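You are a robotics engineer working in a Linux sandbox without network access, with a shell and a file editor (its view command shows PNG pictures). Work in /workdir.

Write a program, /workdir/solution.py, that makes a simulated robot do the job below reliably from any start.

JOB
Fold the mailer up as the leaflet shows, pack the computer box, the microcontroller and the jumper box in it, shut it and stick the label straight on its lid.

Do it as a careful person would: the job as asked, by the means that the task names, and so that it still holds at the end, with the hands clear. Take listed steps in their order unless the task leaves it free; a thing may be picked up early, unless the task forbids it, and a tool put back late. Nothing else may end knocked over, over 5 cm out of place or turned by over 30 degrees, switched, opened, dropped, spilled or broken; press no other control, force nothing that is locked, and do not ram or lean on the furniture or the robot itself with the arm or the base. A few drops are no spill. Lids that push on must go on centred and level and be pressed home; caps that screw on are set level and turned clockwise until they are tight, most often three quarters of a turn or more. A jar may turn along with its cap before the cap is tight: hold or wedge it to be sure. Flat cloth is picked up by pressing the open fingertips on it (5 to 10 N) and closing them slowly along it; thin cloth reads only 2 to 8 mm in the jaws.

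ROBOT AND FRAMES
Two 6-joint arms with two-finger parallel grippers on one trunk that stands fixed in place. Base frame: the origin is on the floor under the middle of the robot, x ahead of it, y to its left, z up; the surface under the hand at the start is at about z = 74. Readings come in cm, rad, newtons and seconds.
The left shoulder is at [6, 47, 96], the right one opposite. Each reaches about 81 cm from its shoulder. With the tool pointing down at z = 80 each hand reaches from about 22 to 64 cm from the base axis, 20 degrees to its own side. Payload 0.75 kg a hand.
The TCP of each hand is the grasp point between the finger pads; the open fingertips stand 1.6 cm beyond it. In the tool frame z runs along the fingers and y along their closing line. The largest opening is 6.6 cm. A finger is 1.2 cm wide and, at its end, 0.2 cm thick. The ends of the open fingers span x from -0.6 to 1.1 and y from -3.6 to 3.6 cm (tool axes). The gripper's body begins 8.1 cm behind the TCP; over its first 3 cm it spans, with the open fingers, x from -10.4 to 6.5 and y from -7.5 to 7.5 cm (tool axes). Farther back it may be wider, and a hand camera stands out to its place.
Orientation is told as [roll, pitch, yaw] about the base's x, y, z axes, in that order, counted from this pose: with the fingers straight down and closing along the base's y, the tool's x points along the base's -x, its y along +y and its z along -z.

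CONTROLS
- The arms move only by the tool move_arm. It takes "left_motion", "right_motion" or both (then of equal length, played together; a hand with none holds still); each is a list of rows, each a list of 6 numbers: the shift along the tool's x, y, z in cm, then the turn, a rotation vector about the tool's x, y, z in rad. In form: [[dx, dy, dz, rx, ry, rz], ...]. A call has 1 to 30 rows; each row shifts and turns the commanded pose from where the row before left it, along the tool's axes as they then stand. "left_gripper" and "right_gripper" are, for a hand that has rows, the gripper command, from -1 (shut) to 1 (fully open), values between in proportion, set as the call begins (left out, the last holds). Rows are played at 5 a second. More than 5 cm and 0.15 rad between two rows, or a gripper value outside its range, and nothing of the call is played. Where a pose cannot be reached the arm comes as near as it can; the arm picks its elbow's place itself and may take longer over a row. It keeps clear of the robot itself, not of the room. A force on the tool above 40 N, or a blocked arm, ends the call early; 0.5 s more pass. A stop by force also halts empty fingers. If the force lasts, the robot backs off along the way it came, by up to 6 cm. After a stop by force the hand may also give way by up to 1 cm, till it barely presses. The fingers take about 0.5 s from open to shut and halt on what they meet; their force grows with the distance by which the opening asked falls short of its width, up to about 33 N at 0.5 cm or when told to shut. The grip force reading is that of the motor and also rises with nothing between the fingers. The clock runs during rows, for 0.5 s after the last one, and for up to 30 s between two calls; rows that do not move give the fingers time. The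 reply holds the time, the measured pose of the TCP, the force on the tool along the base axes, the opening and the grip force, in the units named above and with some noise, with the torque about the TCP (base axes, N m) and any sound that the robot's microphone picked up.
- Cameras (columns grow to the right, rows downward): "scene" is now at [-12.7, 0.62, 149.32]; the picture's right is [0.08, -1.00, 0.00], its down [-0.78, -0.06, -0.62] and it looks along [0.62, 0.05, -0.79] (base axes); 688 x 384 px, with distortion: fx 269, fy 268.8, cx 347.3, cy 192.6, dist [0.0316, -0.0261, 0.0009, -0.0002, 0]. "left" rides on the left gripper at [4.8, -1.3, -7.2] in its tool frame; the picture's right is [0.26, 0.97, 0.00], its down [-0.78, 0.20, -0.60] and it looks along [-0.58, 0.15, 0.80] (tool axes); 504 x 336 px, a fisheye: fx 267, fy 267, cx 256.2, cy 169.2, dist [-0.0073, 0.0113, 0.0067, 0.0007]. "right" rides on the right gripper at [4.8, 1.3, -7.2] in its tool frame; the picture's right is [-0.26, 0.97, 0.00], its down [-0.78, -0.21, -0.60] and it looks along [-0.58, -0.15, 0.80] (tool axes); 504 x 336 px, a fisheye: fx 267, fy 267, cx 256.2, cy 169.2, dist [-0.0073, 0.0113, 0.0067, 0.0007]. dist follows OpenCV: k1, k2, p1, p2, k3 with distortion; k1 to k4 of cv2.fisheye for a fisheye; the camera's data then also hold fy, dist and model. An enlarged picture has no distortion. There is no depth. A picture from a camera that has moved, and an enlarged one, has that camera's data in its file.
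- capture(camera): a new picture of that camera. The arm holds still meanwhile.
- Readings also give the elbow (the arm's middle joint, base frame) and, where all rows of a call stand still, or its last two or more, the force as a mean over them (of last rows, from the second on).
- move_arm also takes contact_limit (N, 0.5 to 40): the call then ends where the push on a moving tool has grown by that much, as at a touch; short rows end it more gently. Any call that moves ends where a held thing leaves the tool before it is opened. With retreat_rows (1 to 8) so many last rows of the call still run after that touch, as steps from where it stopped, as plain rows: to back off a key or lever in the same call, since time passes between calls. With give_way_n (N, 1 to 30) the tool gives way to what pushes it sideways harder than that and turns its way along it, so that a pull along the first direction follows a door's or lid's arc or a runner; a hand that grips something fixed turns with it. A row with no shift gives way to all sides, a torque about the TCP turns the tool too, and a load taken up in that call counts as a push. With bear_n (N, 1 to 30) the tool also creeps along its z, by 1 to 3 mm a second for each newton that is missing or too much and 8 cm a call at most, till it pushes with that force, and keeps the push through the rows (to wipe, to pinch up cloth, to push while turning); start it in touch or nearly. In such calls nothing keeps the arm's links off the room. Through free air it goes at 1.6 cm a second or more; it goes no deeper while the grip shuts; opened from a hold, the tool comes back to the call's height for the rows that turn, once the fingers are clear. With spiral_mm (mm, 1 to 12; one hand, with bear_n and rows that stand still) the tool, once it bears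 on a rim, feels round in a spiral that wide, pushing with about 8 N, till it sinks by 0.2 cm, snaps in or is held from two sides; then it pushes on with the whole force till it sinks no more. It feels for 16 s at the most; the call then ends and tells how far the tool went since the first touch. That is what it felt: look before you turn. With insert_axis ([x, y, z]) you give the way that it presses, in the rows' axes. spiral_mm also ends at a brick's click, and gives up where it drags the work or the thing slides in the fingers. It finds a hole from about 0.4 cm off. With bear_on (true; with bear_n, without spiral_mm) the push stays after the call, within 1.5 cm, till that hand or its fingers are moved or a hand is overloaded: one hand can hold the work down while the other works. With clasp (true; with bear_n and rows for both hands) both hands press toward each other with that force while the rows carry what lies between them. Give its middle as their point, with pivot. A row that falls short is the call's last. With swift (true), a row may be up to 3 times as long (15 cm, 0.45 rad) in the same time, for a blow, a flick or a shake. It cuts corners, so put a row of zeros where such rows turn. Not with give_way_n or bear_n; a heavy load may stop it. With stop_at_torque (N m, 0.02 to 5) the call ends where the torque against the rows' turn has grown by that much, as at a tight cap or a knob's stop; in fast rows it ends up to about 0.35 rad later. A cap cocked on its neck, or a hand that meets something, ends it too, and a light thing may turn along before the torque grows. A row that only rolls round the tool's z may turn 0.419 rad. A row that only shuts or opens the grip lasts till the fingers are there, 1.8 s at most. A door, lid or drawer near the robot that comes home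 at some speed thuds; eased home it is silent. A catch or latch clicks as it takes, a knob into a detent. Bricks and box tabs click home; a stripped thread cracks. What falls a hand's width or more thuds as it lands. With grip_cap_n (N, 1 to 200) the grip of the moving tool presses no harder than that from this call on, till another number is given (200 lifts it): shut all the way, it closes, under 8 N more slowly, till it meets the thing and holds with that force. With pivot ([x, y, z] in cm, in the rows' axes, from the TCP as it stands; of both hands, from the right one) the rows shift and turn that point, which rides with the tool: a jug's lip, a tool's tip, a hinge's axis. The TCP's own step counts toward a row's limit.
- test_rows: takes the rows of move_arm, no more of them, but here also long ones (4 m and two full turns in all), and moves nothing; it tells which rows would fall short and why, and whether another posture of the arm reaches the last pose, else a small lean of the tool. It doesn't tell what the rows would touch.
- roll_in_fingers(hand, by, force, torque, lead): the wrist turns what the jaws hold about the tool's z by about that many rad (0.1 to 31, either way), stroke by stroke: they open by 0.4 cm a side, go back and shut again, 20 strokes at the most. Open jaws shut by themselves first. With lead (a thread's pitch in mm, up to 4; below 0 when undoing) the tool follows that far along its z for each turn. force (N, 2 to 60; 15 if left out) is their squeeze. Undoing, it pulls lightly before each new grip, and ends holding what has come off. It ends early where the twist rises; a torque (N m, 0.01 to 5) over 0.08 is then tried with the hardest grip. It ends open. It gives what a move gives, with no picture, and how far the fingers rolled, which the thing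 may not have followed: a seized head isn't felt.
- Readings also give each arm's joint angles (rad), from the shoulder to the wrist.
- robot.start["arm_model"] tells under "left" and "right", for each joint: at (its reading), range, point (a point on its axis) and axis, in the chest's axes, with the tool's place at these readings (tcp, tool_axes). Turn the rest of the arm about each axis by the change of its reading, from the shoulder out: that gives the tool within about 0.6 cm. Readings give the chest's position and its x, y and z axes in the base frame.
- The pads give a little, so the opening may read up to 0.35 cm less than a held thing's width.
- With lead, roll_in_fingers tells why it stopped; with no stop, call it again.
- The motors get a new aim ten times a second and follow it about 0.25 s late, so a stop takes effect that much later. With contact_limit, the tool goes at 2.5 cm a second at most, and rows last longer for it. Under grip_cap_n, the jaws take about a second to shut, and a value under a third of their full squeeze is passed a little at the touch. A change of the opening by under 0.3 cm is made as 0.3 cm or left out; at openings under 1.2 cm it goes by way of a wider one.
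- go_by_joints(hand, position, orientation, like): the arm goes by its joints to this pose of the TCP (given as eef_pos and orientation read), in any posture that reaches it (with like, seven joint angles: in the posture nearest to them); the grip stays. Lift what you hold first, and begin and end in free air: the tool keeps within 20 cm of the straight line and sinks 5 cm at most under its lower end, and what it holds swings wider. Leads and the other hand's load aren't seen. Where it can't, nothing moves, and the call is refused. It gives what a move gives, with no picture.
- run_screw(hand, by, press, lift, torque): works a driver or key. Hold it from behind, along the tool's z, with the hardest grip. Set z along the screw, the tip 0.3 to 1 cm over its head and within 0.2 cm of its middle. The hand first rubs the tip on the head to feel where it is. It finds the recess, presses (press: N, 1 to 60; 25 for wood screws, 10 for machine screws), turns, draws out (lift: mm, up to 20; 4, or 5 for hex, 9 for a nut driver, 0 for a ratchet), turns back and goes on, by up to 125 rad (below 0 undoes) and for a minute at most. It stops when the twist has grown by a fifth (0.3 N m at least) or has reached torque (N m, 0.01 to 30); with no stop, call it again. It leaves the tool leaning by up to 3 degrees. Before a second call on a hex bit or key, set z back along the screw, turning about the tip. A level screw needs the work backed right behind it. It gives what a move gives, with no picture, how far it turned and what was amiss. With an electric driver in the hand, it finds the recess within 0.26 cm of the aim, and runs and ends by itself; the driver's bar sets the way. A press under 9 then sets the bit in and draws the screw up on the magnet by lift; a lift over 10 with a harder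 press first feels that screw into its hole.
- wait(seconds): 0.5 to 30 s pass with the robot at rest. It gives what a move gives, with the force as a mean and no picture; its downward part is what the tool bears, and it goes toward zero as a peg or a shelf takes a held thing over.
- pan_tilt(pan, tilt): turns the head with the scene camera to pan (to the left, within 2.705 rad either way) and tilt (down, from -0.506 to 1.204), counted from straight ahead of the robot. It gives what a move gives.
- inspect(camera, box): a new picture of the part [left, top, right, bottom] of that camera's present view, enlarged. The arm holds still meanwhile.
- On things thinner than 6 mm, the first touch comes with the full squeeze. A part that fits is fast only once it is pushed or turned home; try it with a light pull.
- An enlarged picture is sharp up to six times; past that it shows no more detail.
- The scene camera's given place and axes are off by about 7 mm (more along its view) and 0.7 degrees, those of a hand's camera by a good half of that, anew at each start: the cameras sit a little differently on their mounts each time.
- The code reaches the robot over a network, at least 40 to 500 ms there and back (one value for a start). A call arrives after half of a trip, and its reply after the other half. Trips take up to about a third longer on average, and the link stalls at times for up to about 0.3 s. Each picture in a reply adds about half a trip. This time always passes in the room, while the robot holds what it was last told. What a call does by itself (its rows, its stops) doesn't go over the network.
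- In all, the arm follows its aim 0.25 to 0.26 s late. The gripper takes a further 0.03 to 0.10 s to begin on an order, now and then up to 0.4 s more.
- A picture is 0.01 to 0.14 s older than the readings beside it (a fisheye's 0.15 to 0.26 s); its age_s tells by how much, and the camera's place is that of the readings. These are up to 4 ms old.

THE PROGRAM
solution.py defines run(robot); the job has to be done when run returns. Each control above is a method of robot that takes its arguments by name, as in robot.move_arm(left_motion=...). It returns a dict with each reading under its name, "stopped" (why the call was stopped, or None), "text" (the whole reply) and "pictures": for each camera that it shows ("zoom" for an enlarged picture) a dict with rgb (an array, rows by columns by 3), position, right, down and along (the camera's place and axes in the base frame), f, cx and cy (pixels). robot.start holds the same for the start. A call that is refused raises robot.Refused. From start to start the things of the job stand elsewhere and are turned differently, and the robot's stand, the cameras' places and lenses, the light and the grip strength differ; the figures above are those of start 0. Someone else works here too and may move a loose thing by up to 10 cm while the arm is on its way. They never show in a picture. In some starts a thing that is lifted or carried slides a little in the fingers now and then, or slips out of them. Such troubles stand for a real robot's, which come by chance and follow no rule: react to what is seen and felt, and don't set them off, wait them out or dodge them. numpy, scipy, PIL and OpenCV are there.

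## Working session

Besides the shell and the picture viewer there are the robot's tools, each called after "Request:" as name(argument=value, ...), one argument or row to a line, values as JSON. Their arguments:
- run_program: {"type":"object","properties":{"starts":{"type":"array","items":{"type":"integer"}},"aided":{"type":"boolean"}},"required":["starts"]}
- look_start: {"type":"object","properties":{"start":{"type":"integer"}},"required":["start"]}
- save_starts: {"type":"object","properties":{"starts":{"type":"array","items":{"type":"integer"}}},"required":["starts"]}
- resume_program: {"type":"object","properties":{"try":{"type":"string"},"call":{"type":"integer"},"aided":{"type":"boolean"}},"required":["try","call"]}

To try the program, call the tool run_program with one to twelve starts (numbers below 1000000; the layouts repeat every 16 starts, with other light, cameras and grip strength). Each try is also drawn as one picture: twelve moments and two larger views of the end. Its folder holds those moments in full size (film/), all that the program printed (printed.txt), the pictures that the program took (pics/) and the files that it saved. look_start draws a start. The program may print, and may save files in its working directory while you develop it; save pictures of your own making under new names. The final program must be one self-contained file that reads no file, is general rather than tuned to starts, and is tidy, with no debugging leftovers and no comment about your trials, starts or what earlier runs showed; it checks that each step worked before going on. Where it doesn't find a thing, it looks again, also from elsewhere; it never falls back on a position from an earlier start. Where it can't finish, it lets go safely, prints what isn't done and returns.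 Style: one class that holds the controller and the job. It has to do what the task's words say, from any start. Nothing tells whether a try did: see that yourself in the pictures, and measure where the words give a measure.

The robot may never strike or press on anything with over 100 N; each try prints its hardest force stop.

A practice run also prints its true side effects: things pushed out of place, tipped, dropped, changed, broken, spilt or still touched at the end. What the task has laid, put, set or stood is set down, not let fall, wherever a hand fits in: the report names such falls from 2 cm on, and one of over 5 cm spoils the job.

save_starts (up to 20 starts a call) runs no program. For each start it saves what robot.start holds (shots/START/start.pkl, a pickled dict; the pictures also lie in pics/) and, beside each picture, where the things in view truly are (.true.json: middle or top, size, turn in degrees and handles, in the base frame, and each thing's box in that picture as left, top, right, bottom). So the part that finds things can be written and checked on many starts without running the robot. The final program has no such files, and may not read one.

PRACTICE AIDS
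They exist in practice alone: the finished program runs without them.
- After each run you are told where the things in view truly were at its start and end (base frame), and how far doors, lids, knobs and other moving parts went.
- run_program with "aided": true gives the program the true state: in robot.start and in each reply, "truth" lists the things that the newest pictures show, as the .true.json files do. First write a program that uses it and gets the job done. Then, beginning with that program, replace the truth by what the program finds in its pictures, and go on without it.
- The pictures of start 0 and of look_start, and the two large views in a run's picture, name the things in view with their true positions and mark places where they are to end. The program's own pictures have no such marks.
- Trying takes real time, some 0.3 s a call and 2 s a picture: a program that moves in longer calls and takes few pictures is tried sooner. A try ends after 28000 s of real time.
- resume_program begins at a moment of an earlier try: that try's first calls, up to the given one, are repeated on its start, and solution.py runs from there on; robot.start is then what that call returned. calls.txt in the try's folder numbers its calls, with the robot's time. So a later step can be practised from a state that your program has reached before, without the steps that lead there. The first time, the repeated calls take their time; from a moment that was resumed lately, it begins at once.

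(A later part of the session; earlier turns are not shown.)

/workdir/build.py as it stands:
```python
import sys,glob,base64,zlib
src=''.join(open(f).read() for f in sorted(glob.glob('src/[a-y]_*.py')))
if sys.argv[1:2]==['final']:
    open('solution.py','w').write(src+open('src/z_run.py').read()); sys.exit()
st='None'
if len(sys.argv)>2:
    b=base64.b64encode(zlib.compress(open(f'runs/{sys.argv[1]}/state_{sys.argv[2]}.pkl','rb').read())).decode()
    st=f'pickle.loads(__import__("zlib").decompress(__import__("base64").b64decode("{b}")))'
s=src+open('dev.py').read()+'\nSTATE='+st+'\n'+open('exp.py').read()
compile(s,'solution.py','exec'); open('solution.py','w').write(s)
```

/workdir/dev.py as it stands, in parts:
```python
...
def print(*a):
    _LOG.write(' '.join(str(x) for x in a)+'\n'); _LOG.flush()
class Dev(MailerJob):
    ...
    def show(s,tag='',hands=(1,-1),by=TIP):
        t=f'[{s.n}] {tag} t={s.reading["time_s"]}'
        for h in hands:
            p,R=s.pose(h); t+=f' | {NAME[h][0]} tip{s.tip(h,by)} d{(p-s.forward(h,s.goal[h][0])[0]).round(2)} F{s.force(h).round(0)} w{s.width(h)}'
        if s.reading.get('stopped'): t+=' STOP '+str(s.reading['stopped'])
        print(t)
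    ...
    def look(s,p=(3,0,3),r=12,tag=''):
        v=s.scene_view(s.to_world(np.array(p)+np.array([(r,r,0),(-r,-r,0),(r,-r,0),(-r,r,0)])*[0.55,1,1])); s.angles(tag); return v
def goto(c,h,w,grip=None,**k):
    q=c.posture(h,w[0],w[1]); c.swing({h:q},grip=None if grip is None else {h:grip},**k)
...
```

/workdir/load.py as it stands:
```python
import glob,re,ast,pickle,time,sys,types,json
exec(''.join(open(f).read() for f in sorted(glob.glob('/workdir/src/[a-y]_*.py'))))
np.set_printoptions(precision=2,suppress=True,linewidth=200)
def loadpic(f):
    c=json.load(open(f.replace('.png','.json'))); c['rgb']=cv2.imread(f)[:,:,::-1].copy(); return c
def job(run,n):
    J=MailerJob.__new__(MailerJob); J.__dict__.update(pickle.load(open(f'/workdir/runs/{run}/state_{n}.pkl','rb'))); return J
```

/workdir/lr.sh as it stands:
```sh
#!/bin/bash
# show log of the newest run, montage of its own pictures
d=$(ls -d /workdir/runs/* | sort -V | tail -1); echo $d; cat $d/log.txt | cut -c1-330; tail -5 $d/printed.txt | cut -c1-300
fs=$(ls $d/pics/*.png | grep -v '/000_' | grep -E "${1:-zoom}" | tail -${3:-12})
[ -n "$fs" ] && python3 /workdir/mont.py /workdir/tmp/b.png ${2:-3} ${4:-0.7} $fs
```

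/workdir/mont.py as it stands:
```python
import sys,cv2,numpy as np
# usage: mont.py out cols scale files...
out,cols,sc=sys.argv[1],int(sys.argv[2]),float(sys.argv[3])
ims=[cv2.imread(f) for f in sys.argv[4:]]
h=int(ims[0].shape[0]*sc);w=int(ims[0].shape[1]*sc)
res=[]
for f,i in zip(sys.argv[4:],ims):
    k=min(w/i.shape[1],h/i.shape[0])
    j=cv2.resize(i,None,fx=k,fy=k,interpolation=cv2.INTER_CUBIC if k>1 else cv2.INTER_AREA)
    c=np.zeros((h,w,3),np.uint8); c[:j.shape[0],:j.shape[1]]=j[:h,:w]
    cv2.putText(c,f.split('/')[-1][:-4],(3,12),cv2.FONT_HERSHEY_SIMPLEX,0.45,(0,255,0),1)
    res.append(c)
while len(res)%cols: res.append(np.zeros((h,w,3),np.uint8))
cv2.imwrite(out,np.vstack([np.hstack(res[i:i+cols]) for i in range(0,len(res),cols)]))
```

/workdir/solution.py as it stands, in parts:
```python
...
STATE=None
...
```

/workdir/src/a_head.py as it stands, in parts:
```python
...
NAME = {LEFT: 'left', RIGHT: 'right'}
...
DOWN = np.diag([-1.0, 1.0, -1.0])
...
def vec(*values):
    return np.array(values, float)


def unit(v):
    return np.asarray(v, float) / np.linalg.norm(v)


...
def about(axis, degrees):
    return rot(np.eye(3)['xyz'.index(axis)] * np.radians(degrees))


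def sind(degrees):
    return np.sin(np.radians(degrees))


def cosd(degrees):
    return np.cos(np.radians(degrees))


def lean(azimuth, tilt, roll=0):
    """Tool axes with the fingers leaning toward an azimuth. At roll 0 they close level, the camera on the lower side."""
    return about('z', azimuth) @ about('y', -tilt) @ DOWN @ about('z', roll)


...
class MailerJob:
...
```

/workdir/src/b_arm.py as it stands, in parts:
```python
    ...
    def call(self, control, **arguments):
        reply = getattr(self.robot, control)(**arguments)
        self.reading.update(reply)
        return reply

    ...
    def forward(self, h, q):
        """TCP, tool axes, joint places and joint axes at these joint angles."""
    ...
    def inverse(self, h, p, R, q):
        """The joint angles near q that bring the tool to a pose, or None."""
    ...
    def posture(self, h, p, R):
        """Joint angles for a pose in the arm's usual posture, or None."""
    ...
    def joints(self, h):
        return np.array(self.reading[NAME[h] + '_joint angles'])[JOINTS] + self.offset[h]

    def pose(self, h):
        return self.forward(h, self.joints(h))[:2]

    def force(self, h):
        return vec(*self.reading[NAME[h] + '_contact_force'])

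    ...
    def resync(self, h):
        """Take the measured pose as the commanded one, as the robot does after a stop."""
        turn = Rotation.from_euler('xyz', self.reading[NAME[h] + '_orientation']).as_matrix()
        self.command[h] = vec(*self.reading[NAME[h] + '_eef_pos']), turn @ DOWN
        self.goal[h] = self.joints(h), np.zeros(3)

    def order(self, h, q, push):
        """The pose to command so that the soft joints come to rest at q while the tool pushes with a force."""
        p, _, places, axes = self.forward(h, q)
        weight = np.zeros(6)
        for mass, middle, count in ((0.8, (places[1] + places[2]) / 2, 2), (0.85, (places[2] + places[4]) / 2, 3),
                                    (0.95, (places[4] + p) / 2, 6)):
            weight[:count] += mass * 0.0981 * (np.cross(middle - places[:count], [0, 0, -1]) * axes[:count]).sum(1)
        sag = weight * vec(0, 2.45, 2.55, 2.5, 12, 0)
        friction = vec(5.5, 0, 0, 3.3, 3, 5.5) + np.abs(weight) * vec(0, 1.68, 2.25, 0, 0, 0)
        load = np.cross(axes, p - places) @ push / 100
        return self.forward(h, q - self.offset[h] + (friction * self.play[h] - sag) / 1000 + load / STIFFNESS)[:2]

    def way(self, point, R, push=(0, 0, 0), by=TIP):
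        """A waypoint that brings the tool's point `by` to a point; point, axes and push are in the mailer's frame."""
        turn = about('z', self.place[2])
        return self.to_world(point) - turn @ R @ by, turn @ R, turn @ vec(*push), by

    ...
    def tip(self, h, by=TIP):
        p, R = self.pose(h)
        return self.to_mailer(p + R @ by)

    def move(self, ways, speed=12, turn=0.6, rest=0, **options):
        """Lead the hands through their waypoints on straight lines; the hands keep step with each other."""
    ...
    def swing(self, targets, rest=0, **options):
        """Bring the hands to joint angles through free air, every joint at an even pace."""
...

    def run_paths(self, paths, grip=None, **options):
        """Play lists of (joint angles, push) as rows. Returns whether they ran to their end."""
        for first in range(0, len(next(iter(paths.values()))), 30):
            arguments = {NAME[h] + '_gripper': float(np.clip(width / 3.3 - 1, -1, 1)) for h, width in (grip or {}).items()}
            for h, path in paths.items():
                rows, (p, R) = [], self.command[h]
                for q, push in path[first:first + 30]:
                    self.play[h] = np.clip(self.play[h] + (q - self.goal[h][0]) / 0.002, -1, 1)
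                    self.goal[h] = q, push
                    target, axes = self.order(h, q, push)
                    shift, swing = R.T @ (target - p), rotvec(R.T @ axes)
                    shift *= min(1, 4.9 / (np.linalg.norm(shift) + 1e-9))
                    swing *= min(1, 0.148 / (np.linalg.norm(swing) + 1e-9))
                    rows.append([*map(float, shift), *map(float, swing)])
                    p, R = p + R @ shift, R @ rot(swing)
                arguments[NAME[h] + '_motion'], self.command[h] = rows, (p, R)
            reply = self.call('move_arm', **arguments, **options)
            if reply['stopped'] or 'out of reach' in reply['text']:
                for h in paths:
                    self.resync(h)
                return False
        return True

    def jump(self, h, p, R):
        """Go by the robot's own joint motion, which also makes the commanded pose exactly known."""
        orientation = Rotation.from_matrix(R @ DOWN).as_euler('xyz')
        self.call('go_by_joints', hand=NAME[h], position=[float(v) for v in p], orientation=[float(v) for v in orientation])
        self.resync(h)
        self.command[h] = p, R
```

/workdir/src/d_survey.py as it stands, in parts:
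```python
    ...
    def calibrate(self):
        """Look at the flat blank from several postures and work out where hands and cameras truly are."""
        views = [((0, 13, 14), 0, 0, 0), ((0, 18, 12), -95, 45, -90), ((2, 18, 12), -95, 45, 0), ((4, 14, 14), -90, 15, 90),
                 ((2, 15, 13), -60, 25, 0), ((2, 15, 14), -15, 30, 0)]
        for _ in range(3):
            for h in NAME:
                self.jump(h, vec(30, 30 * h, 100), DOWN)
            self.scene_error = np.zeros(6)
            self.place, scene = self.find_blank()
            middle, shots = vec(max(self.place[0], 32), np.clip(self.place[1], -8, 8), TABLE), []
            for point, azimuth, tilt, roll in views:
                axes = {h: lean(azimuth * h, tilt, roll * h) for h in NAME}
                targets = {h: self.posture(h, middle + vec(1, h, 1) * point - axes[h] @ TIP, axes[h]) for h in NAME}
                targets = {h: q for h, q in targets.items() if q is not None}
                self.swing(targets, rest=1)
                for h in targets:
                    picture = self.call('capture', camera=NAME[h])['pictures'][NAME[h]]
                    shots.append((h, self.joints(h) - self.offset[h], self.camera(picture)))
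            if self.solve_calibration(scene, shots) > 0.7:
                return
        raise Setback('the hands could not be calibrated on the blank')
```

```bash
cd /workdir; cat runs/024_start9/calls.txt | sed -n 20,28p | cut -c1-200; ls runs/024_start9/*.pkl runs/024_start3/*.pkl
python3 - <<'E'
s=open('src/b_arm.py').read()
s=s.replace("""    def order(self, h, q, push):""","""    def anchor(self, h):
        \"\"\"With the hand at rest in free air, work back from where it is to what it has been commanded.\"\"\"
        self.goal[h] = self.joints(h), np.zeros(3)
        self.command[h] = self.order(h, *self.goal[h])

    def order(self, h, q, push):""")
s=s.replace("""                for h in paths:
                    self.resync(h)""","""                for h in NAME:
                    self.resync(h)""")
open('src/b_arm.py','w').write(s)
E
cat > exp.py <<'E'
def pin(c,h,x,y,F=15,tilt=25):
    R=lean(90*-h,tilt,0)
    goto(c,h,c.way((x,y,5),R),grip=6.6)
    c.move({h:[c.way((x,y,0.4),R)]},speed=8)
    c.call('move_arm',**{NAME[h]+'_motion':[[0]*6]*6},bear_n=F,bear_on=True); c.show('pinned',(h,))
def unpin(c,h):
    up=c.pose(h)[1][2]
    c.call('move_arm',**{NAME[h]+'_motion':[[*(1.5*up),0,0,0]]*3+[[0]*6]}); c.play[h]=np.zeros(6); c.anchor(h); c.show('unpinned',(h,))
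def prise(c,h,E,L,tilt,name,F=12,top=30,gap=0.35):
    n=vec(0,h,0); E=vec(*E,0); up=vec(0,0,1); by=vec(0.35,3.45*h,1.5); R=lean(-90*h,tilt,-90*h)
    c.move({h:[c.way(c.tip(h,by)*[1,1,0]+4*up,R,by=by),c.way(E+gap*n+3*up,R,by=by),c.way(E+gap*n+1*up,R,by=by)]},grip={h:6.6},rest=1)
    print(name,tilt,'hover',c.tip(h,by)-E); c.anchor(h)
    def S(tag): print('    ',tag,c.tip(h,by)-E,c.force(h))
    c.move({h:[c.way(E+gap*n+0.3*up,R,by=by),c.way(E+gap*n-0.15*up,R,(0,0,-4),by)]},speed=3,rest=1); S('down')
    z=c.tip(h,by)[2]
    W=lambda d,a,F=0,Fz=0: c.way(E-L*n+(L+d)*(cosd(a)*n+sind(a)*up)+z*up,R,-F*(cosd(a)*n+sind(a)*up)-Fz*up,by)
    c.move({h:[W(0,0,F,5)]},speed=2,rest=1); S('preload')
    c.move({h:[W(0,0,F,f) for f in (4,3,2,1,0)]},rest=1); S('unload')
    out=[]
    for a,b in ((0,top/6),(top/6,top/2),(top/2,top)):
        c.move({h:[W(0,t,F) for t in np.linspace(a,b,5)[1:]]},speed=3,rest=1); S('lift'); c.look((0,12*h,2),12); out.append(c.T['mailer '+name]['now'])
    c.move({h:[W(1.5,top)]},speed=5,rest=1); c.look((0,12*h,2),12); out.append(c.T['mailer '+name]['now'])
    print('RESULT',name,'tilt',tilt,'angles',out)
def run(robot):
    c=Dev(robot,STATE); print(c.place)
    pin(c,-1,0,-3)
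    goto(c,1,c.way((6,14,6),lean(-90,20,-90)))
    prise(c,1,(8.5,13.65),5.15,20,'left back ear')
    prise(c,1,(-7.5,13.65),5.15,20,'left front ear')
    prise(c,1,(0,21.95),13.1,20,'left outer wall',top=15)
    prise(c,1,(18.5,13.0),5.36,35,'left lid wing')
    unpin(c,-1)
E
python3 build.py 024_start9 23
```

```text
20 22.7 s capture
21 25.1 s move_arm
22 25.2 s capture
23 25.4 s capture
24 30.5 s move_arm
25 33.0 s move_arm
26 34.8 s move_arm
27 36.1 s move_arm
28 37.9 s move_arm
runs/024_start3/state_23.pkl
runs/024_start9/state_23.pkl
```

Request:
resume_program(
  try="024_start9",
  call=23,
  aided=true,
)

```text
start 9: the program ran to its end; ended at 94 s after 53 calls; force stops 0; side effects: none; picture: runs/025_start9/film.png
truly, at the start (base frame, cm): mailer middle [32.7, 7.8, 74.1], turned -99.0 degrees; computer box middle [52.4, 25.5, 74.8], turned -31.0 degrees; mailer inside top [33.1, 7.7, 74.3], turned -99.0 degrees; microcontroller middle [42.0, -11.7, 74.8], turned -8.0 degrees; jumper box middle [65.5, 31.0, 74.8], turned -8.0 degrees; label middle [47.4, -18.1, 81.6], turned -85.0 degrees; mailer right inner wall middle [29.9, -10.9, 74.1], turned to 0.0 degrees (shut 90.0, open 0.0); mailer right wall top middle [30.4, -7.5, 74.1], turned to 0.0 degrees (shut 90.0, open 0.0); mailer right outer wall middle [30.9, -4.1, 74.1], turned to -0.0 degrees (shut 90.0, open 0.0); mailer right back ear middle [39.6, -4.4, 74.1], turned to 0.0 degrees (shut 90.0, open 0.0); mailer right front ear middle [22.5, -1.8, 74.1], turned to -0.0 degrees (shut 90.0, open 0.0); mailer right lid wing middle [48.5, -4.7, 74.1], turned to 0.0 degrees (shut 90.0, open 0.0); label feeder middle [53.5, -17.5, 77.7], turned -85.0 degrees; mailer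 back wall middle [41.4, 6.5, 74.1], turned to -0.0 degrees (shut 90.0, open 0.0); mailer front wall middle [24.0, 9.1, 74.1], turned to 0.0 degrees (shut 90.0, open 0.0); mailer lid middle [49.9, 5.2, 74.1], turned to -0.0 degrees (shut 90.0, open 0.0)
truly, at the end (base frame, cm): mailer middle [33.2, 8.9, 74.1], turned -99.0 degrees; computer box middle [52.4, 25.5, 74.8], turned -31.0 degrees; mailer inside top [33.6, 8.8, 74.3], turned -99.0 degrees; microcontroller middle [42.0, -11.7, 74.8], turned -8.0 degrees; jumper box middle [65.5, 31.0, 74.8], turned -8.0 degrees; label middle [47.4, -18.1, 81.6], turned -85.0 degrees; mailer left lid wing middle [52.0, 16.2, 74.2], turned to 0.0 degrees (shut 90.0, open 0.0); mailer right outer wall middle [31.4, -3.0, 74.2], turned to 0.0 degrees (shut 90.0, open 0.0); mailer front wall middle [24.6, 10.2, 74.2], turned to 0.1 degrees (shut 90.0, open 0.0); mailer back wall middle [42.0, 7.6, 74.2], turned to 0.0 degrees (shut 90.0, open 0.0); mailer right front ear middle [23.0, -0.7, 74.2], turned to 0.0 degrees (shut 90.0, open 0.0); mailer right back ear middle [40.2, -3.3, 74.2], turned to 0.0 degrees (shut 90.0, open 0.0); mailer right wall top middle [30.9, -6.4, 74.2], turned to -0.0 degrees (shut 90.0, open 0.0); mailer left back ear middle [43.5, 18.5, 74.2], turned to 0.1 degrees (shut 90.0, open 0.0); mailer lid middle [50.5, 6.3, 74.2], turned to -0.0 degrees (shut 90.0, open 0.0); mailer tuck flap middle [58.7, 5.0, 74.2], turned to 0.0 degrees (shut 90.0, open 0.0)
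truly, parts that move: mailer right inner wall turns from 90 (shut) to 0 (open) degrees: 0 at the start, 0 to 0 on the way, -0 at the end; mailer right wall top turns from 90 (shut) to 0 (open) degrees: 0 at the start, 0 to 0 on the way, -0 at the end; mailer right outer wall turns from 90 (shut) to 0 (open) degrees: -0 at the start, -0 to -0 on the way, 0 at the end; mailer right back ear turns from 90 (shut) to 0 (open) degrees: 0 at the start, 0 to 0 on the way, 0 at the end; mailer right front ear turns from 90 (shut) to 0 (open) degrees: -0 at the start, -0 to -0 on the way, 0 at the end; mailer right lid wing turns from 90 (shut) to 0 (open) degrees: 0 at the start, 0 to 0 on the way, 0 at the end; mailer back wall turns from 90 (shut) to 0 (open) degrees: -0 at the start, -0 to 0.1 on the way, 0 at the end; mailer front wall turns from 90 (shut) to 0 (open) degrees: 0 at the start, 0 to 0.1 on the way, 0.1 at the end
```

```bash
cd /workdir; ./lr.sh zoom 4 16 0.5 | grep -v mailer
```

```text
/workdir/runs/025_start9
[32.92  7.6  -9.09]
[26] pinned t=31.1 | r tip[ 0.45 -2.1   0.47] d[0.57 0.78 0.06] F[-4. -9. 15.] w6.59
left back ear 20 hover [-0.48  0.41  0.73]
     down [0.31 0.29 0.26] [-5.9  4.4 12.9]
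     preload [-1.18 -2.69  0.41] [-0.9  1.  -3.5]
     unload [-0.83 -3.    0.92] [-1.4  0.8 -3.1]
     lift [-0.75 -3.04  1.28] [ 0.   0.7 -3.2]
     lift [-0.87 -3.08  1.84] [ 0.5  0.6 -3.4]
     lift [-0.96 -2.99  2.69] [-0.3  1.2 -1.7]
RESULT left back ear tilt 20 angles [0.0, 0.0, 0.0, 0.0]
left front ear 20 hover [0.63 0.   1.29]
     down [0.15 0.36 0.3 ] [-3.   4.9 25.7]
     preload [-0.83 -1.01  0.4 ] [-1.6  2.3 -1.2]
     unload [-0.67 -1.2   0.58] [ 0.1  0.9 -2.6]
     lift [-0.67 -1.16  0.85] [-0.2 -0.4 -3.7]
     lift [-0.7  -1.21  1.62] [ 0.8  0.  -3.6]
     lift [-1.01 -1.2   2.52] [-0.3  1.3 -4. ]
RESULT left front ear tilt 20 angles [0.0, 0.0, 0.0, 0.0]
left outer wall 20 hover [-0.78  0.85  0.62]
     down [-0.01  0.46  0.31] [-12.9  11.6  29. ]
     preload [-0.31 -1.9   0.63] [-3.1  0.9 -0.4]
     unload [-0.11 -1.99  0.73] [-0.1 -0.4 -3.2]
     lift [-0.15 -2.05  1.15] [ 0.2  0.2 -4.3]
     lift [-0.18 -2.08  2.2 ] [ 0.5  0.7 -4.2]
     lift [-0.4  -2.12  3.67] [-0.5  1.  -3.3]
RESULT left outer wall tilt 20 angles [0.1, 0.1, 0.1, 0.1]
left lid wing 35 hover [0.46 0.03 1.16]
     down [0.12 0.34 0.33] [-5.1  1.6 11.9]
     preload [-2.24 -4.54  0.39] [ 1.  -0.7 -2. ]
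     unload [-2.08 -4.5   0.72] [ 0.9  0.  -3.4]
     lift [-1.76 -4.47  1.32] [ 5.9 -3.6 -3.6]
     lift [-1.81 -4.39  1.82] [ 2.4 -1.4 -3.6]
     lift [-2.03 -4.16  2.26] [-1.9  1.6 -2.8]
RESULT left lid wing tilt 35 angles [-0.1, -0.1, -0.1, -0.1]
[76] unpinned t=93.9 | r tip[ 0.11 -2.77  1.85] d[0. 0. 0.] F[ 4.  6. -4.] w6.59
```

```bash
cd /workdir; cat > exp.py <<'E'
def run(robot):
    c=Dev(robot,STATE); rng=np.random.default_rng(1); D=[]
    for h in NAME: c.jump(h,vec(32,25*h,95),DOWN)
    c.place=vec(33,0,0)
    for k,(P,az,t,r) in enumerate([((6,16,14),-90,20,-90),((-4,20,13),-90,45,-90),((2,12,12),-90,20,0)]):
        R={h:lean(az*h,t,r*h) for h in NAME}; P=np.array(P,float)
        c.swing({h:c.posture(h,*c.way(P*[1,h,1],R[h])[:2]) for h in NAME})
        for i in range(8):
            d=unit(rng.normal(size=3)); sp=[12,3][i%2]; Q=P+d*[2.5,1.0][i%2] if i%2==0 else Q+d*1.2
            c.move({h:c.way(Q*[1,h,1],R[h]) for h in NAME},speed=sp,rest=1)
            for j in range(2 if i<2 else 1):
                if j: c.call('wait',seconds=1.5)
                for h in NAME:
                    qc=c.inverse(h,*c.command[h],c.joints(h))
                    D.append(dict(h=h,k=k,sp=sp,j=j,goal=c.goal[h][0],play=c.play[h].copy(),qc=qc,q=c.joints(h),F=c.force(h),T=c.reading[NAME[h]+'_torque'],err=c.pose(h)[0]-c.forward(h,c.goal[h][0])[0]))
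    pickle.dump((D,c.chain),open('D.pkl','wb'))
E
python3 build.py
```

```text
(no output)
```

Request:
run_program(
  starts=[9,2,21],
  aided=true,
)

```text
start 9: the program ran to its end; ended at 52 s after 35 calls; force stops 0; side effects: none; picture: runs/026_start9/film.png
truly, at the start (base frame, cm): mailer middle [32.7, 7.8, 74.1], turned -99.0 degrees; computer box middle [52.4, 25.5, 74.8], turned -31.0 degrees; mailer inside top [33.1, 7.7, 74.3], turned -99.0 degrees; microcontroller middle [42.0, -11.7, 74.8], turned -8.0 degrees; jumper box middle [65.5, 31.0, 74.8], turned -8.0 degrees; label middle [47.4, -18.1, 81.6], turned -85.0 degrees; mailer right inner wall middle [29.9, -10.9, 74.1], turned to 0.0 degrees (shut 90.0, open 0.0); mailer right wall top middle [30.4, -7.5, 74.1], turned to 0.0 degrees (shut 90.0, open 0.0); mailer right outer wall middle [30.9, -4.1, 74.1], turned to -0.0 degrees (shut 90.0, open 0.0); mailer right back ear middle [39.6, -4.4, 74.1], turned to 0.0 degrees (shut 90.0, open 0.0); mailer right front ear middle [22.5, -1.8, 74.1], turned to -0.0 degrees (shut 90.0, open 0.0); mailer right lid wing middle [48.5, -4.7, 74.1], turned to 0.0 degrees (shut 90.0, open 0.0); label feeder middle [53.5, -17.5, 77.7], turned -85.0 degrees; mailer back wall middle [41.4, 6.5, 74.1], turned to -0.0 degrees (shut 90.0, open 0.0); mailer front wall middle [24.0, 9.1, 74.1], turned to 0.0 degrees (shut 90.0, open 0.0); mailer lid middle [49.9, 5.2, 74.1], turned to -0.0 degrees (shut 90.0, open 0.0)
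truly, at the end (base frame, cm): mailer middle [32.7, 7.8, 74.1], turned -99.0 degrees; computer box middle [52.4, 25.5, 74.8], turned -31.0 degrees; mailer inside top [33.1, 7.7, 74.3], turned -99.0 degrees; microcontroller middle [42.0, -11.7, 74.8], turned -8.0 degrees; jumper box middle [65.5, 31.0, 74.8], turned -8.0 degrees; label middle [47.4, -18.1, 81.6], turned -85.0 degrees; mailer left outer wall middle [34.4, 19.7, 74.1], turned to -0.0 degrees (shut 90.0, open 0.0); mailer right inner wall middle [29.9, -10.9, 74.1], turned to 0.0 degrees (shut 90.0, open 0.0); mailer left back ear middle [42.9, 17.4, 74.1], turned to 0.0 degrees (shut 90.0, open 0.0); mailer right wall top middle [30.4, -7.5, 74.1], turned to 0.0 degrees (shut 90.0, open 0.0); mailer left wall top middle [35.0, 23.1, 74.1], turned to 0.0 degrees (shut 90.0, open 0.0); mailer back wall middle [41.4, 6.5, 74.1], turned to -0.0 degrees (shut 90.0, open 0.0); mailer right back ear middle [39.6, -4.4, 74.1], turned to 0.0 degrees (shut 90.0, open 0.0); mailer right outer wall middle [30.9, -4.1, 74.1], turned to -0.0 degrees (shut 90.0, open 0.0); mailer left front ear middle [25.7, 20.0, 74.1], turned to -0.0 degrees (shut 90.0, open 0.0); mailer left inner wall middle [35.5, 26.5, 74.1], turned to 0.0 degrees (shut 90.0, open 0.0)
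truly, parts that move: mailer right inner wall turns from 90 (shut) to 0 (open) degrees: 0 at the start, 0 to 0 on the way, 0 at the end; mailer right wall top turns from 90 (shut) to 0 (open) degrees: 0 at the start, 0 to 0 on the way, 0 at the end; mailer right outer wall turns from 90 (shut) to 0 (open) degrees: -0 at the start, -0 to -0 on the way, -0 at the end; mailer right back ear turns from 90 (shut) to 0 (open) degrees: 0 at the start, 0 to 0 on the way, 0 at the end; mailer right front ear turns from 90 (shut) to 0 (open) degrees: -0 at the start, -0 to -0 on the way, -0 at the end; mailer right lid wing turns from 90 (shut) to 0 (open) degrees: 0 at the start, 0 to 0 on the way, 0 at the end; mailer back wall turns from 90 (shut) to 0 (open) degrees: -0 at the start, -0 to -0 on the way, -0 at the end; mailer front wall turns from 90 (shut) to 0 (open) degrees: 0 at the start, 0 to 0 on the way, 0 at the end

start 2: the program ran to its end; ended at 49 s after 35 calls; force stops 0; side effects: none; picture: runs/026_start2/film.png
truly, at the start (base frame, cm): mailer middle [32.1, 2.5, 74.1], turned -82.0 degrees; computer box middle [44.6, 26.9, 74.8], turned -83.0 degrees; mailer inside top [32.5, 2.5, 74.3], turned -82.0 degrees; microcontroller middle [23.3, -20.9, 74.8], turned 33.0 degrees; jumper box middle [55.4, 31.6, 74.8], turned -22.0 degrees; label middle [42.2, -17.6, 81.6], turned -82.0 degrees; mailer right outer wall middle [33.7, -9.4, 74.1], turned to -0.0 degrees (shut 90.0, open 0.0); mailer right wall top middle [34.2, -12.9, 74.1], turned to 0.0 degrees (shut 90.0, open 0.0); mailer right inner wall middle [34.7, -16.3, 74.1], turned to 0.0 degrees (shut 90.0, open 0.0); mailer left lid wing middle [48.0, 14.8, 74.1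], turned to 0.0 degrees (shut 90.0, open 0.0); mailer left back ear middle [39.2, 14.5, 74.1], turned to 0.0 degrees (shut 90.0, open 0.0); mailer right front ear middle [25.0, -9.6, 74.1], turned to -0.0 degrees (shut 90.0, open 0.0); mailer right back ear middle [42.2, -7.2, 74.1], turned to 0.0 degrees (shut 90.0, open 0.0); label feeder middle [48.2, -16.7, 77.7], turned -82.0 degrees; mailer left inner wall middle [29.5, 21.2, 74.1], turned to 0.0 degrees (shut 90.0, open 0.0); brown spacer sheet middle [44.5, 42.0, 75.4], turned -91.0 degrees
truly, at the end (base frame, cm): mailer middle [32.1, 2.5, 74.1], turned -82.0 degrees; computer box middle [44.6, 26.9, 74.8], turned -83.0 degrees; mailer inside top [32.5, 2.5, 74.3], turned -82.0 degrees; microcontroller middle [23.3, -20.9, 74.8], turned 33.0 degrees; jumper box middle [55.4, 31.6, 74.8], turned -22.0 degrees; label middle [42.2, -17.6, 81.6], turned -82.0 degrees; mailer left back ear middle [39.2, 14.5, 74.1], turned to 0.0 degrees (shut 90.0, open 0.0); mailer right inner wall middle [34.7, -16.3, 74.1], turned to 0.0 degrees (shut 90.0, open 0.0); mailer right wall top middle [34.2, -12.9, 74.1], turned to 0.0 degrees (shut 90.0, open 0.0); mailer left outer wall middle [30.5, 14.4, 74.1], turned to -0.0 degrees (shut 90.0, open 0.0); mailer left wall top middle [30.0, 17.8, 74.1], turned to 0.0 degrees (shut 90.0, open 0.0); mailer right outer wall middle [33.7, -9.4, 74.1], turned to -0.0 degrees (shut 90.0, open 0.0); mailer left inner wall middle [29.5, 21.2, 74.1], turned to 0.0 degrees (shut 90.0, open 0.0); mailer right back ear middle [42.2, -7.2, 74.1], turned to 0.0 degrees (shut 90.0, open 0.0); label feeder middle [48.2, -16.7, 77.7], turned -82.0 degrees; mailer back wall middle [40.8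, 3.7, 74.1], turned to -0.0 degrees (shut 90.0, open 0.0)
truly, parts that move: mailer right outer wall turns from 90 (shut) to 0 (open) degrees: -0 at the start, -0 to -0 on the way, -0 at the end; mailer right wall top turns from 90 (shut) to 0 (open) degrees: 0 at the start, 0 to 0 on the way, 0 at the end; mailer right inner wall turns from 90 (shut) to 0 (open) degrees: 0 at the start, 0 to 0 on the way, 0 at the end; mailer left lid wing turns from 90 (shut) to 0 (open) degrees: 0 at the start, 0 to 0 on the way, 0 at the end; mailer left back ear turns from 90 (shut) to 0 (open) degrees: 0 at the start, 0 to 0 on the way, 0 at the end; mailer right front ear turns from 90 (shut) to 0 (open) degrees: -0 at the start, -0 to -0 on the way, -0 at the end; mailer right back ear turns from 90 (shut) to 0 (open) degrees: 0 at the start, 0 to 0 on the way, 0 at the end; mailer left inner wall turns from 90 (shut) to 0 (open) degrees: 0 at the start, 0 to 0 on the way, 0 at the end

start 21: the program ran to its end; ended at 52 s after 35 calls; force stops 0; side effects: none; picture: runs/026_start21/film.png
truly, at the start (base frame, cm): mailer middle [27.0, 8.5, 74.1], turned -99.0 degrees; computer box middle [45.9, 25.5, 74.8], turned -110.0 degrees; mailer inside top [27.4, 8.5, 74.3], turned -99.0 degrees; microcontroller middle [31.9, -17.9, 74.8], turned 122.0 degrees; jumper box middle [56.3, 22.4, 74.8], turned 139.0 degrees; label middle [41.7, -18.4, 81.6], turned -89.0 degrees; mailer right back ear middle [33.9, -3.7, 74.1], turned to 0.0 degrees (shut 90.0, open 0.0); label feeder middle [47.8, -18.3, 77.7], turned -89.0 degrees; mailer right inner wall middle [24.2, -10.2, 74.1], turned to 0.0 degrees (shut 90.0, open 0.0); mailer right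 wall top middle [24.7, -6.8, 74.1], turned to 0.0 degrees (shut 90.0, open 0.0); mailer right lid wing middle [42.8, -4.0, 74.1], turned to 0.0 degrees (shut 90.0, open 0.0); mailer right outer wall middle [25.2, -3.3, 74.1], turned to -0.0 degrees (shut 90.0, open 0.0); mailer back wall middle [35.8, 7.2, 74.1], turned to -0.0 degrees (shut 90.0, open 0.0); mailer lid middle [44.3, 5.9, 74.1], turned to -0.0 degrees (shut 90.0, open 0.0); mailer right front ear middle [16.8, -1.0, 74.1], turned to -0.0 degrees (shut 90.0, open 0.0); mailer left outer wall middle [28.9, 20.4, 74.1], turned to -0.0 degrees (shut 90.0, open 0.0)
truly, at the end (base frame, cm): mailer middle [27.0, 8.5, 74.1], turned -99.0 degrees; computer box middle [45.9, 25.5, 74.8], turned -110.0 degrees; mailer inside top [27.4, 8.5, 74.3], turned -99.0 degrees; microcontroller middle [31.9, -17.9, 74.8], turned 122.0 degrees; jumper box middle [56.3, 22.4, 74.8], turned 139.0 degrees; label middle [41.7, -18.4, 81.6], turned -89.0 degrees; mailer left back ear middle [37.3, 18.1, 74.1], turned to 0.0 degrees (shut 90.0, open 0.0); mailer back wall middle [35.8, 7.2, 74.1], turned to -0.0 degrees (shut 90.0, open 0.0); mailer left outer wall middle [28.9, 20.4, 74.1], turned to -0.0 degrees (shut 90.0, open 0.0); label feeder middle [47.8, -18.3, 77.7], turned -89.0 degrees; mailer left lid wing middle [45.8, 15.8, 74.1], turned to 0.0 degrees (shut 90.0, open 0.0); mailer right back ear middle [33.9, -3.7, 74.1], turned to 0.0 degrees (shut 90.0, open 0.0); mailer left wall top middle [29.4, 23.8, 74.1], turned to 0.0 degrees (shut 90.0, open 0.0); mailer lid middle [44.3, 5.9, 74.1], turned to -0.0 degrees (shut 90.0, open 0.0); mailer right inner wall middle [24.2, -10.2, 74.1], turned to 0.0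 degrees (shut 90.0, open 0.0); mailer right lid wing middle [42.8, -4.0, 74.1], turned to 0.0 degrees (shut 90.0, open 0.0)
truly, parts that move: mailer right back ear turns from 90 (shut) to 0 (open) degrees: 0 at the start, 0 to 0 on the way, 0 at the end; mailer right inner wall turns from 90 (shut) to 0 (open) degrees: 0 at the start, 0 to 0 on the way, 0 at the end; mailer right wall top turns from 90 (shut) to 0 (open) degrees: 0 at the start, 0 to 0 on the way, 0 at the end; mailer right lid wing turns from 90 (shut) to 0 (open) degrees: 0 at the start, 0 to 0 on the way, 0 at the end; mailer right outer wall turns from 90 (shut) to 0 (open) degrees: -0 at the start, -0 to -0 on the way, -0 at the end; mailer back wall turns from 90 (shut) to 0 (open) degrees: -0 at the start, -0 to -0 on the way, -0 at the end; mailer lid turns from 90 (shut) to 0 (open) degrees: -0 at the start, -0 to -0 on the way, -0 at the end; mailer right front ear turns from 90 (shut) to 0 (open) degrees: -0 at the start, -0 to -0 on the way, -0 at the end
```

```bash
cd /workdir; cat > an9.py <<'E'
from load import *
for r in sorted(glob.glob('runs/026*')):
    D,ch=pickle.load(open(r+'/D.pkl','rb')); J=MailerJob.__new__(MailerJob); J.chain=ch
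    for h in (1,-1):
        d=[a for a in D if a['h']==h and a['j']==0]
        for sp in (12,3): print(r,h,sp,'err rms',np.sqrt(np.mean([a['err']**2 for a in d if a['sp']==sp],0)),'mean',np.mean([a['err'] for a in d if a['sp']==sp],0))
        W=[]
        for a in d:
            p,_,pl,ax=J.forward(h,a['q']); w=np.zeros(6)
            for m,mid,n in ((0.8,(pl[1]+pl[2])/2,2),(0.85,(pl[2]+pl[4])/2,3),(0.95,(pl[4]+p)/2,6)): w[:n]+=m*0.0981*(np.cross(mid-pl[:n],[0,0,-1])*ax[:n]).sum(1)
            W.append(w)
        W=np.array(W); E=np.array([a['q']-a['qc'] for a in d])*1000; P=np.array([a['play'] for a in d])
        out=[]
        for j in range(6):
            A=np.c_[np.ones(len(d)),-P[:,j]]; x=np.linalg.lstsq(A,E[:,j],rcond=None)[0]
            out.append(f'J{j}: b{x[0]:5.1f} f{x[1]:5.1f} r{np.std(E[:,j]-A@x):3.1f} w{W[:,j].mean():4.1f}')
        print('   ',' | '.join(out))
        dd=[a for a in D if a['h']==h]; print('    creep',np.abs([(b['q']-a['q'])*1000 for a,b in zip(dd,dd[1:]) if b['j']==1]).mean(0))
E
python3 an9.py
```

```text
runs/026_start2 1 12 err rms [0.09 0.06 0.06] mean [-0.03 -0.02 -0.  ]
runs/026_start2 1 3 err rms [0.07 0.06 0.06] mean [-0.03 -0.03 -0.01]
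    J0: b  1.5 f  4.8 r1.6 w 0.0 | J1: b 14.8 f 10.3 r4.0 w 6.0 | J2: b  8.8 f  8.3 r2.7 w 3.4 | J3: b -3.3 f  0.9 r3.3 w-0.3 | J4: b -0.7 f  1.8 r3.6 w-0.0 | J5: b  2.5 f  4.2 r4.7 w 0.0
    creep [0.   0.   1.33 0.33 0.5  0.  ]
runs/026_start2 -1 12 err rms [0.11 0.11 0.05] mean [-0.01 -0.03 -0.02]
runs/026_start2 -1 3 err rms [0.11 0.1  0.08] mean [-0.01 -0.03 -0.03]
    J0: b -0.0 f  3.5 r2.3 w 0.0 | J1: b 15.0 f 10.4 r3.5 w 6.0 | J2: b  9.3 f  8.4 r2.6 w 3.4 | J3: b -1.6 f  3.7 r3.6 w-0.3 | J4: b -0.5 f  3.5 r3.8 w-0.0 | J5: b -1.1 f  6.0 r5.2 w 0.0
    creep [0.33 1.33 1.5  1.83 0.83 1.17]
runs/026_start21 1 12 err rms [0.12 0.16 0.12] mean [-0.07 -0.02 -0.03]
runs/026_start21 1 3 err rms [0.12 0.09 0.1 ] mean [-0.02  0.01 -0.01]
    J0: b  1.5 f  3.3 r3.7 w 0.0 | J1: b 15.4 f  9.3 r3.5 w 6.0 | J2: b  8.6 f  7.5 r4.7 w 3.4 | J3: b -1.6 f  3.1 r2.8 w-0.3 | J4: b  0.3 f  0.5 r4.3 w-0.0 | J5: b -0.6 f  6.8 r4.2 w 0.0
    creep [0.67 1.33 0.5  0.5  0.5  0.  ]
runs/026_start21 -1 12 err rms [0.15 0.16 0.12] mean [ 0.05  0.01 -0.07]
runs/026_start21 -1 3 err rms [0.13 0.12 0.11] mean [ 0.05 -0.04 -0.08]
    J0: b -1.5 f  4.2 r3.8 w 0.0 | J1: b 18.1 f 11.5 r4.2 w 6.0 | J2: b  7.0 f  9.3 r4.5 w 3.4 | J3: b -1.0 f  2.4 r4.1 w-0.3 | J4: b  2.0 f  1.9 r3.2 w-0.0 | J5: b -2.6 f  3.3 r7.8 w 0.0
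    creep [0.   1.5  1.83 0.   1.33 0.  ]
runs/026_start9 1 12 err rms [0.14 0.13 0.1 ] mean [-0.06 -0.05 -0.03]
runs/026_start9 1 3 err rms [0.09 0.11 0.07] mean [-0.   -0.04  0.03]
    J0: b  1.5 f  4.7 r2.2 w 0.0 | J1: b 15.1 f  9.9 r5.0 w 6.0 | J2: b  8.3 f  8.7 r4.2 w 3.4 | J3: b -2.7 f  1.3 r3.2 w-0.3 | J4: b -0.0 f  2.9 r3.6 w-0.0 | J5: b  1.3 f  3.4 r4.1 w 0.0
    creep [0.   0.33 1.33 0.33 0.33 1.33]
runs/026_start9 -1 12 err rms [0.16 0.17 0.16] mean [-0.11 -0.08 -0.09]
runs/026_start9 -1 3 err rms [0.12 0.11 0.11] mean [-0.05 -0.07 -0.04]
    J0: b  0.9 f  2.8 r3.0 w 0.0 | J1: b 13.7 f 10.0 r3.9 w 6.0 | J2: b 12.8 f  6.7 r4.7 w 3.4 | J3: b -1.1 f  0.7 r4.3 w-0.3 | J4: b -2.5 f  1.7 r4.4 w-0.0 | J5: b -1.4 f  4.7 r5.5 w 0.0
    creep [0.33 0.67 1.67 0.17 0.17 0.33]
```

```bash
cd /workdir; python3 - <<'E'
s=open('src/b_arm.py').read()
s=s.replace("""    def run_paths(self, paths,""","""    def lean_on(self, pushes):
        \"\"\"Let hands that touch something stay where they are and push with these forces (in the mailer's frame).\"\"\"
        turn = about('z', self.place[2])
        return self.run_paths({h: [(self.joints(h), self.goal[h][1] * (1 - t) + t * turn @ push) for t in (0.35, 0.7, 1, 1)]
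                               for h, push in pushes.items()})

    def run_paths(self, paths,""")
open('src/b_arm.py','w').write(s)
E
cat > exp.py <<'E'
UP=vec(0,0,1)
def pin(c,h,x,y,F=18,tilt=25):
    R=lean(90*-h,tilt,0)
    goto(c,h,c.way((x,y,4),R),grip=6.6)
    c.move({h:[c.way((x,y,1),R),c.way((x,y,0.3),R,-4*UP)]},speed=5,rest=1); c.show('touch',(h,))
    c.lean_on({h:-F*UP}); c.show('pinned',(h,))
def prise(c,h,E,L,tilt,name,F=6,top=30,gap=0.8):
    n=vec(0,h,0); E=vec(*E,0); up=UP; by=vec(0.35,3.45*h,1.5); R=lean(-90*h,tilt,-90*h)
    c.move({h:[c.way(c.tip(h,by)*[1,1,0]+4*up,R,by=by),c.way(E+(gap+1)*n+2*up,R,by=by)]},grip={h:6.6})
    def S(tag): print('    ',tag,c.tip(h,by)-E,c.force(h))
    c.move({h:[c.way(E+gap*n+0.3*up,R,by=by),c.way(E+gap*n,R,(0,0,-4),by)]},speed=3,rest=1); S('down')
    z=c.tip(h,by)[2]
    W=lambda d,a,F=0,Fz=0: c.way(E-L*n+(L+d)*(cosd(a)*n+sind(a)*up)+z*up,R,-F*(cosd(a)*n+sind(a)*up)-Fz*up,by)
    c.move({h:[W(0,0,F,6)]},speed=2,rest=1); S('preload')
    c.move({h:[W(0,0,F,f) for f in (5,4,3,2,1,0)]},rest=1); S('unload')
    out=[]
    for a,b in ((0,top/6),(top/6,top/2),(top/2,top)):
        c.move({h:[W(0,t,F) for t in np.linspace(a,b,5)[1:]]},speed=3,rest=1); S('lift'); c.look((0,12*h,2),12); out.append(c.T['mailer '+name]['now'])
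    c.move({h:[W(1.5,top)]},speed=5,rest=1); c.look((0,12*h,2),12); out.append(c.T['mailer '+name]['now'])
    print('RESULT',name,'tilt',tilt,'angles',out,c.T['mailer']['centre'])
def run(robot):
    c=Dev(robot,STATE); print(c.place)
    pin(c,-1,0,-3)
    goto(c,1,c.way((6,14,6),lean(-90,20,-90)))
    prise(c,1,(8.5,13.65),5.15,20,'left back ear')
    prise(c,1,(-7.5,13.65),5.15,20,'left front ear')
    prise(c,1,(0,21.95),13.1,20,'left outer wall',top=15)
    prise(c,1,(18.5,13.0),5.36,35,'left lid wing')
E
python3 build.py 024_start9 23
```

```text
(no output)
```

Request:
resume_program(
  try="024_start9",
  call=23,
  aided=true,
)

```text
start 9: the program ran to its end; ended at 92 s after 52 calls; force stops 0; side effects: parcel is still touched; picture: runs/027_start9/film.png
truly, at the start (base frame, cm): mailer middle [32.7, 7.8, 74.1], turned -99.0 degrees; computer box middle [52.4, 25.5, 74.8], turned -31.0 degrees; mailer inside top [33.1, 7.7, 74.3], turned -99.0 degrees; microcontroller middle [42.0, -11.7, 74.8], turned -8.0 degrees; jumper box middle [65.5, 31.0, 74.8], turned -8.0 degrees; label middle [47.4, -18.1, 81.6], turned -85.0 degrees; mailer right inner wall middle [29.9, -10.9, 74.1], turned to 0.0 degrees (shut 90.0, open 0.0); mailer right wall top middle [30.4, -7.5, 74.1], turned to 0.0 degrees (shut 90.0, open 0.0); mailer right outer wall middle [30.9, -4.1, 74.1], turned to -0.0 degrees (shut 90.0, open 0.0); mailer right back ear middle [39.6, -4.4, 74.1], turned to 0.0 degrees (shut 90.0, open 0.0); mailer right front ear middle [22.5, -1.8, 74.1], turned to -0.0 degrees (shut 90.0, open 0.0); mailer right lid wing middle [48.5, -4.7, 74.1], turned to 0.0 degrees (shut 90.0, open 0.0); label feeder middle [53.5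, -17.5, 77.7], turned -85.0 degrees; mailer back wall middle [41.4, 6.5, 74.1], turned to -0.0 degrees (shut 90.0, open 0.0); mailer front wall middle [24.0, 9.1, 74.1], turned to 0.0 degrees (shut 90.0, open 0.0); mailer lid middle [49.9, 5.2, 74.1], turned to -0.0 degrees (shut 90.0, open 0.0)
truly, at the end (base frame, cm): mailer middle [33.0, 8.2, 74.1], turned -99.0 degrees; computer box middle [52.4, 25.4, 74.8], turned -30.0 degrees; mailer inside top [33.4, 8.1, 74.3], turned -99.0 degrees; microcontroller middle [42.0, -11.7, 74.8], turned -8.0 degrees; jumper box middle [65.5, 31.0, 74.8], turned -8.0 degrees; label middle [47.4, -18.1, 81.6], turned -85.0 degrees; mailer left lid wing middle [51.9, 15.3, 74.2], turned to 0.8 degrees (shut 90.0, open 0.0); mailer right outer wall middle [31.1, -3.7, 74.2], turned to 0.0 degrees (shut 90.0, open 0.0); mailer back wall middle [41.7, 6.8, 74.1], turned to 0.0 degrees (shut 90.0, open 0.0); mailer front wall middle [24.3, 9.6, 74.2], turned to 0.0 degrees (shut 90.0, open 0.0); mailer right back ear middle [39.8, -4.1, 74.2], turned to 0.0 degrees (shut 90.0, open 0.0); mailer left back ear middle [43.3, 17.6, 74.5], turned to 6.9 degrees (shut 90.0, open 0.0); mailer right front ear middle [22.7, -1.3, 74.2], turned to 0.0 degrees (shut 90.0, open 0.0); mailer right wall top middle [30.5, -7.1, 74.2], turned to -0.0 degrees (shut 90.0, open 0.0); mailer lid middle [50.2, 5.4, 74.2], turned to -0.0 degrees (shut 90.0, open 0.0); mailer tuck flap middle [58.4, 4.1, 74.2], turned to 0.0 degrees (shut 90.0, open 0.0)
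truly, parts that move: mailer right inner wall turns from 90 (shut) to 0 (open) degrees: 0 at the start, 0 to 0 on the way, -0 at the end; mailer right wall top turns from 90 (shut) to 0 (open) degrees: 0 at the start, 0 to 0 on the way, -0 at the end; mailer right outer wall turns from 90 (shut) to 0 (open) degrees: -0 at the start, -0 to -0 on the way, 0 at the end; mailer right back ear turns from 90 (shut) to 0 (open) degrees: 0 at the start, 0 to 0 on the way, 0 at the end; mailer right front ear turns from 90 (shut) to 0 (open) degrees: -0 at the start, -0 to -0 on the way, 0 at the end; mailer right lid wing turns from 90 (shut) to 0 (open) degrees: 0 at the start, 0 to 0 on the way, 0 at the end; mailer back wall turns from 90 (shut) to 0 (open) degrees: -0 at the start, -0 to -0 on the way, 0 at the end; mailer front wall turns from 90 (shut) to 0 (open) degrees: 0 at the start, 0 to 0.1 on the way, 0 at the end
```

```bash
cd /workdir; ./lr.sh zoom 4 16 0.5 | grep -v " mailer"
```

```text
/workdir/runs/027_start9
[32.92  7.6  -9.09]
[25] touch t=29.8 | r tip[ 0.33 -2.79  0.49] d[0.36 0.15 0.18] F[-3. -6. 13.] w6.59
[26] pinned t=31.3 | r tip[ 0.45 -2.65  0.54] d[0.14 0.11 0.05] F[ -5. -10.  29.] w6.59
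     down [-0.26  0.93  0.03] [-4.8  5.5 10.1]
     preload [-0.2   0.93  0.05] [-7.5 14.5 15.9]
     unload [-0.08  0.57  0.02] [-5.2 12.8  9.7]
     lift [-0.08  0.5   0.24] [ 1.3  7.7 -3.5]
     lift [-0.07  0.45  0.99] [ 0.5  7.6 -4. ]
     lift [-0.04  0.01  2.33] [ 0.6  8.1 -1.5]
RESULT left back ear tilt 20 angles [2.3, 10.9, 25.9, 6.9] [32.8, 8.1, 74.1]
     down [-0.19  0.93  0.05] [-5.   8.7 17.7]
     preload [-0.13  0.9   0.06] [-4.6 19.  20.2]
     unload [-0.11  0.41  0.07] [-2.4 16.4 10.3]
     lift [-0.16  0.44  0.28] [ 1.2  9.5 -3.7]
     lift [-0.21  0.34  1.09] [ 1.4  8.4 -3.7]
     lift [-0.14 -0.15  2.48] [-0.2  8.6 -0.9]
RESULT left front ear tilt 20 angles [2.7, 11.6, 27.6, 8.2] [32.9, 8.1, 74.1]
     down [-0.17  0.85  0.12] [-5.8  6.  15.9]
     preload [-0.2   0.82  0.12] [-5.7 14.6 18.7]
     unload [-0.18  0.41  0.05] [-1.7 11.5  7.9]
     lift [-0.16  0.39  0.49] [ 1.9  8.6 -4. ]
     lift [-0.09  0.26  1.76] [-0.5  8.4 -3.4]
     lift [-0.09 -0.29  3.52] [-0.1  6.3 -3.1]
RESULT left outer wall tilt 20 angles [1.9, 2.3, 3.6, 0.4] [32.9, 8.1, 74.1]
     down [-0.09  0.7   0.05] [-5.4  4.5  9.8]
     preload [0.18 0.55 0.04] [-5.6 10.8 11.2]
     unload [0.23 0.53 0.01] [-0.4  8.9  3.4]
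     lift [-0.91 -2.66  0.99] [ 4.  -2.8 -4.3]
     lift [-1.01 -2.57  1.59] [ 2.4 -1.3 -3.7]
     lift [-1.07 -2.58  2.39] [-1.5 -0.1 -4.3]
RESULT left lid wing tilt 35 angles [0.8, 0.8, 0.8, 0.8] [33.0, 8.2, 74.1]
```

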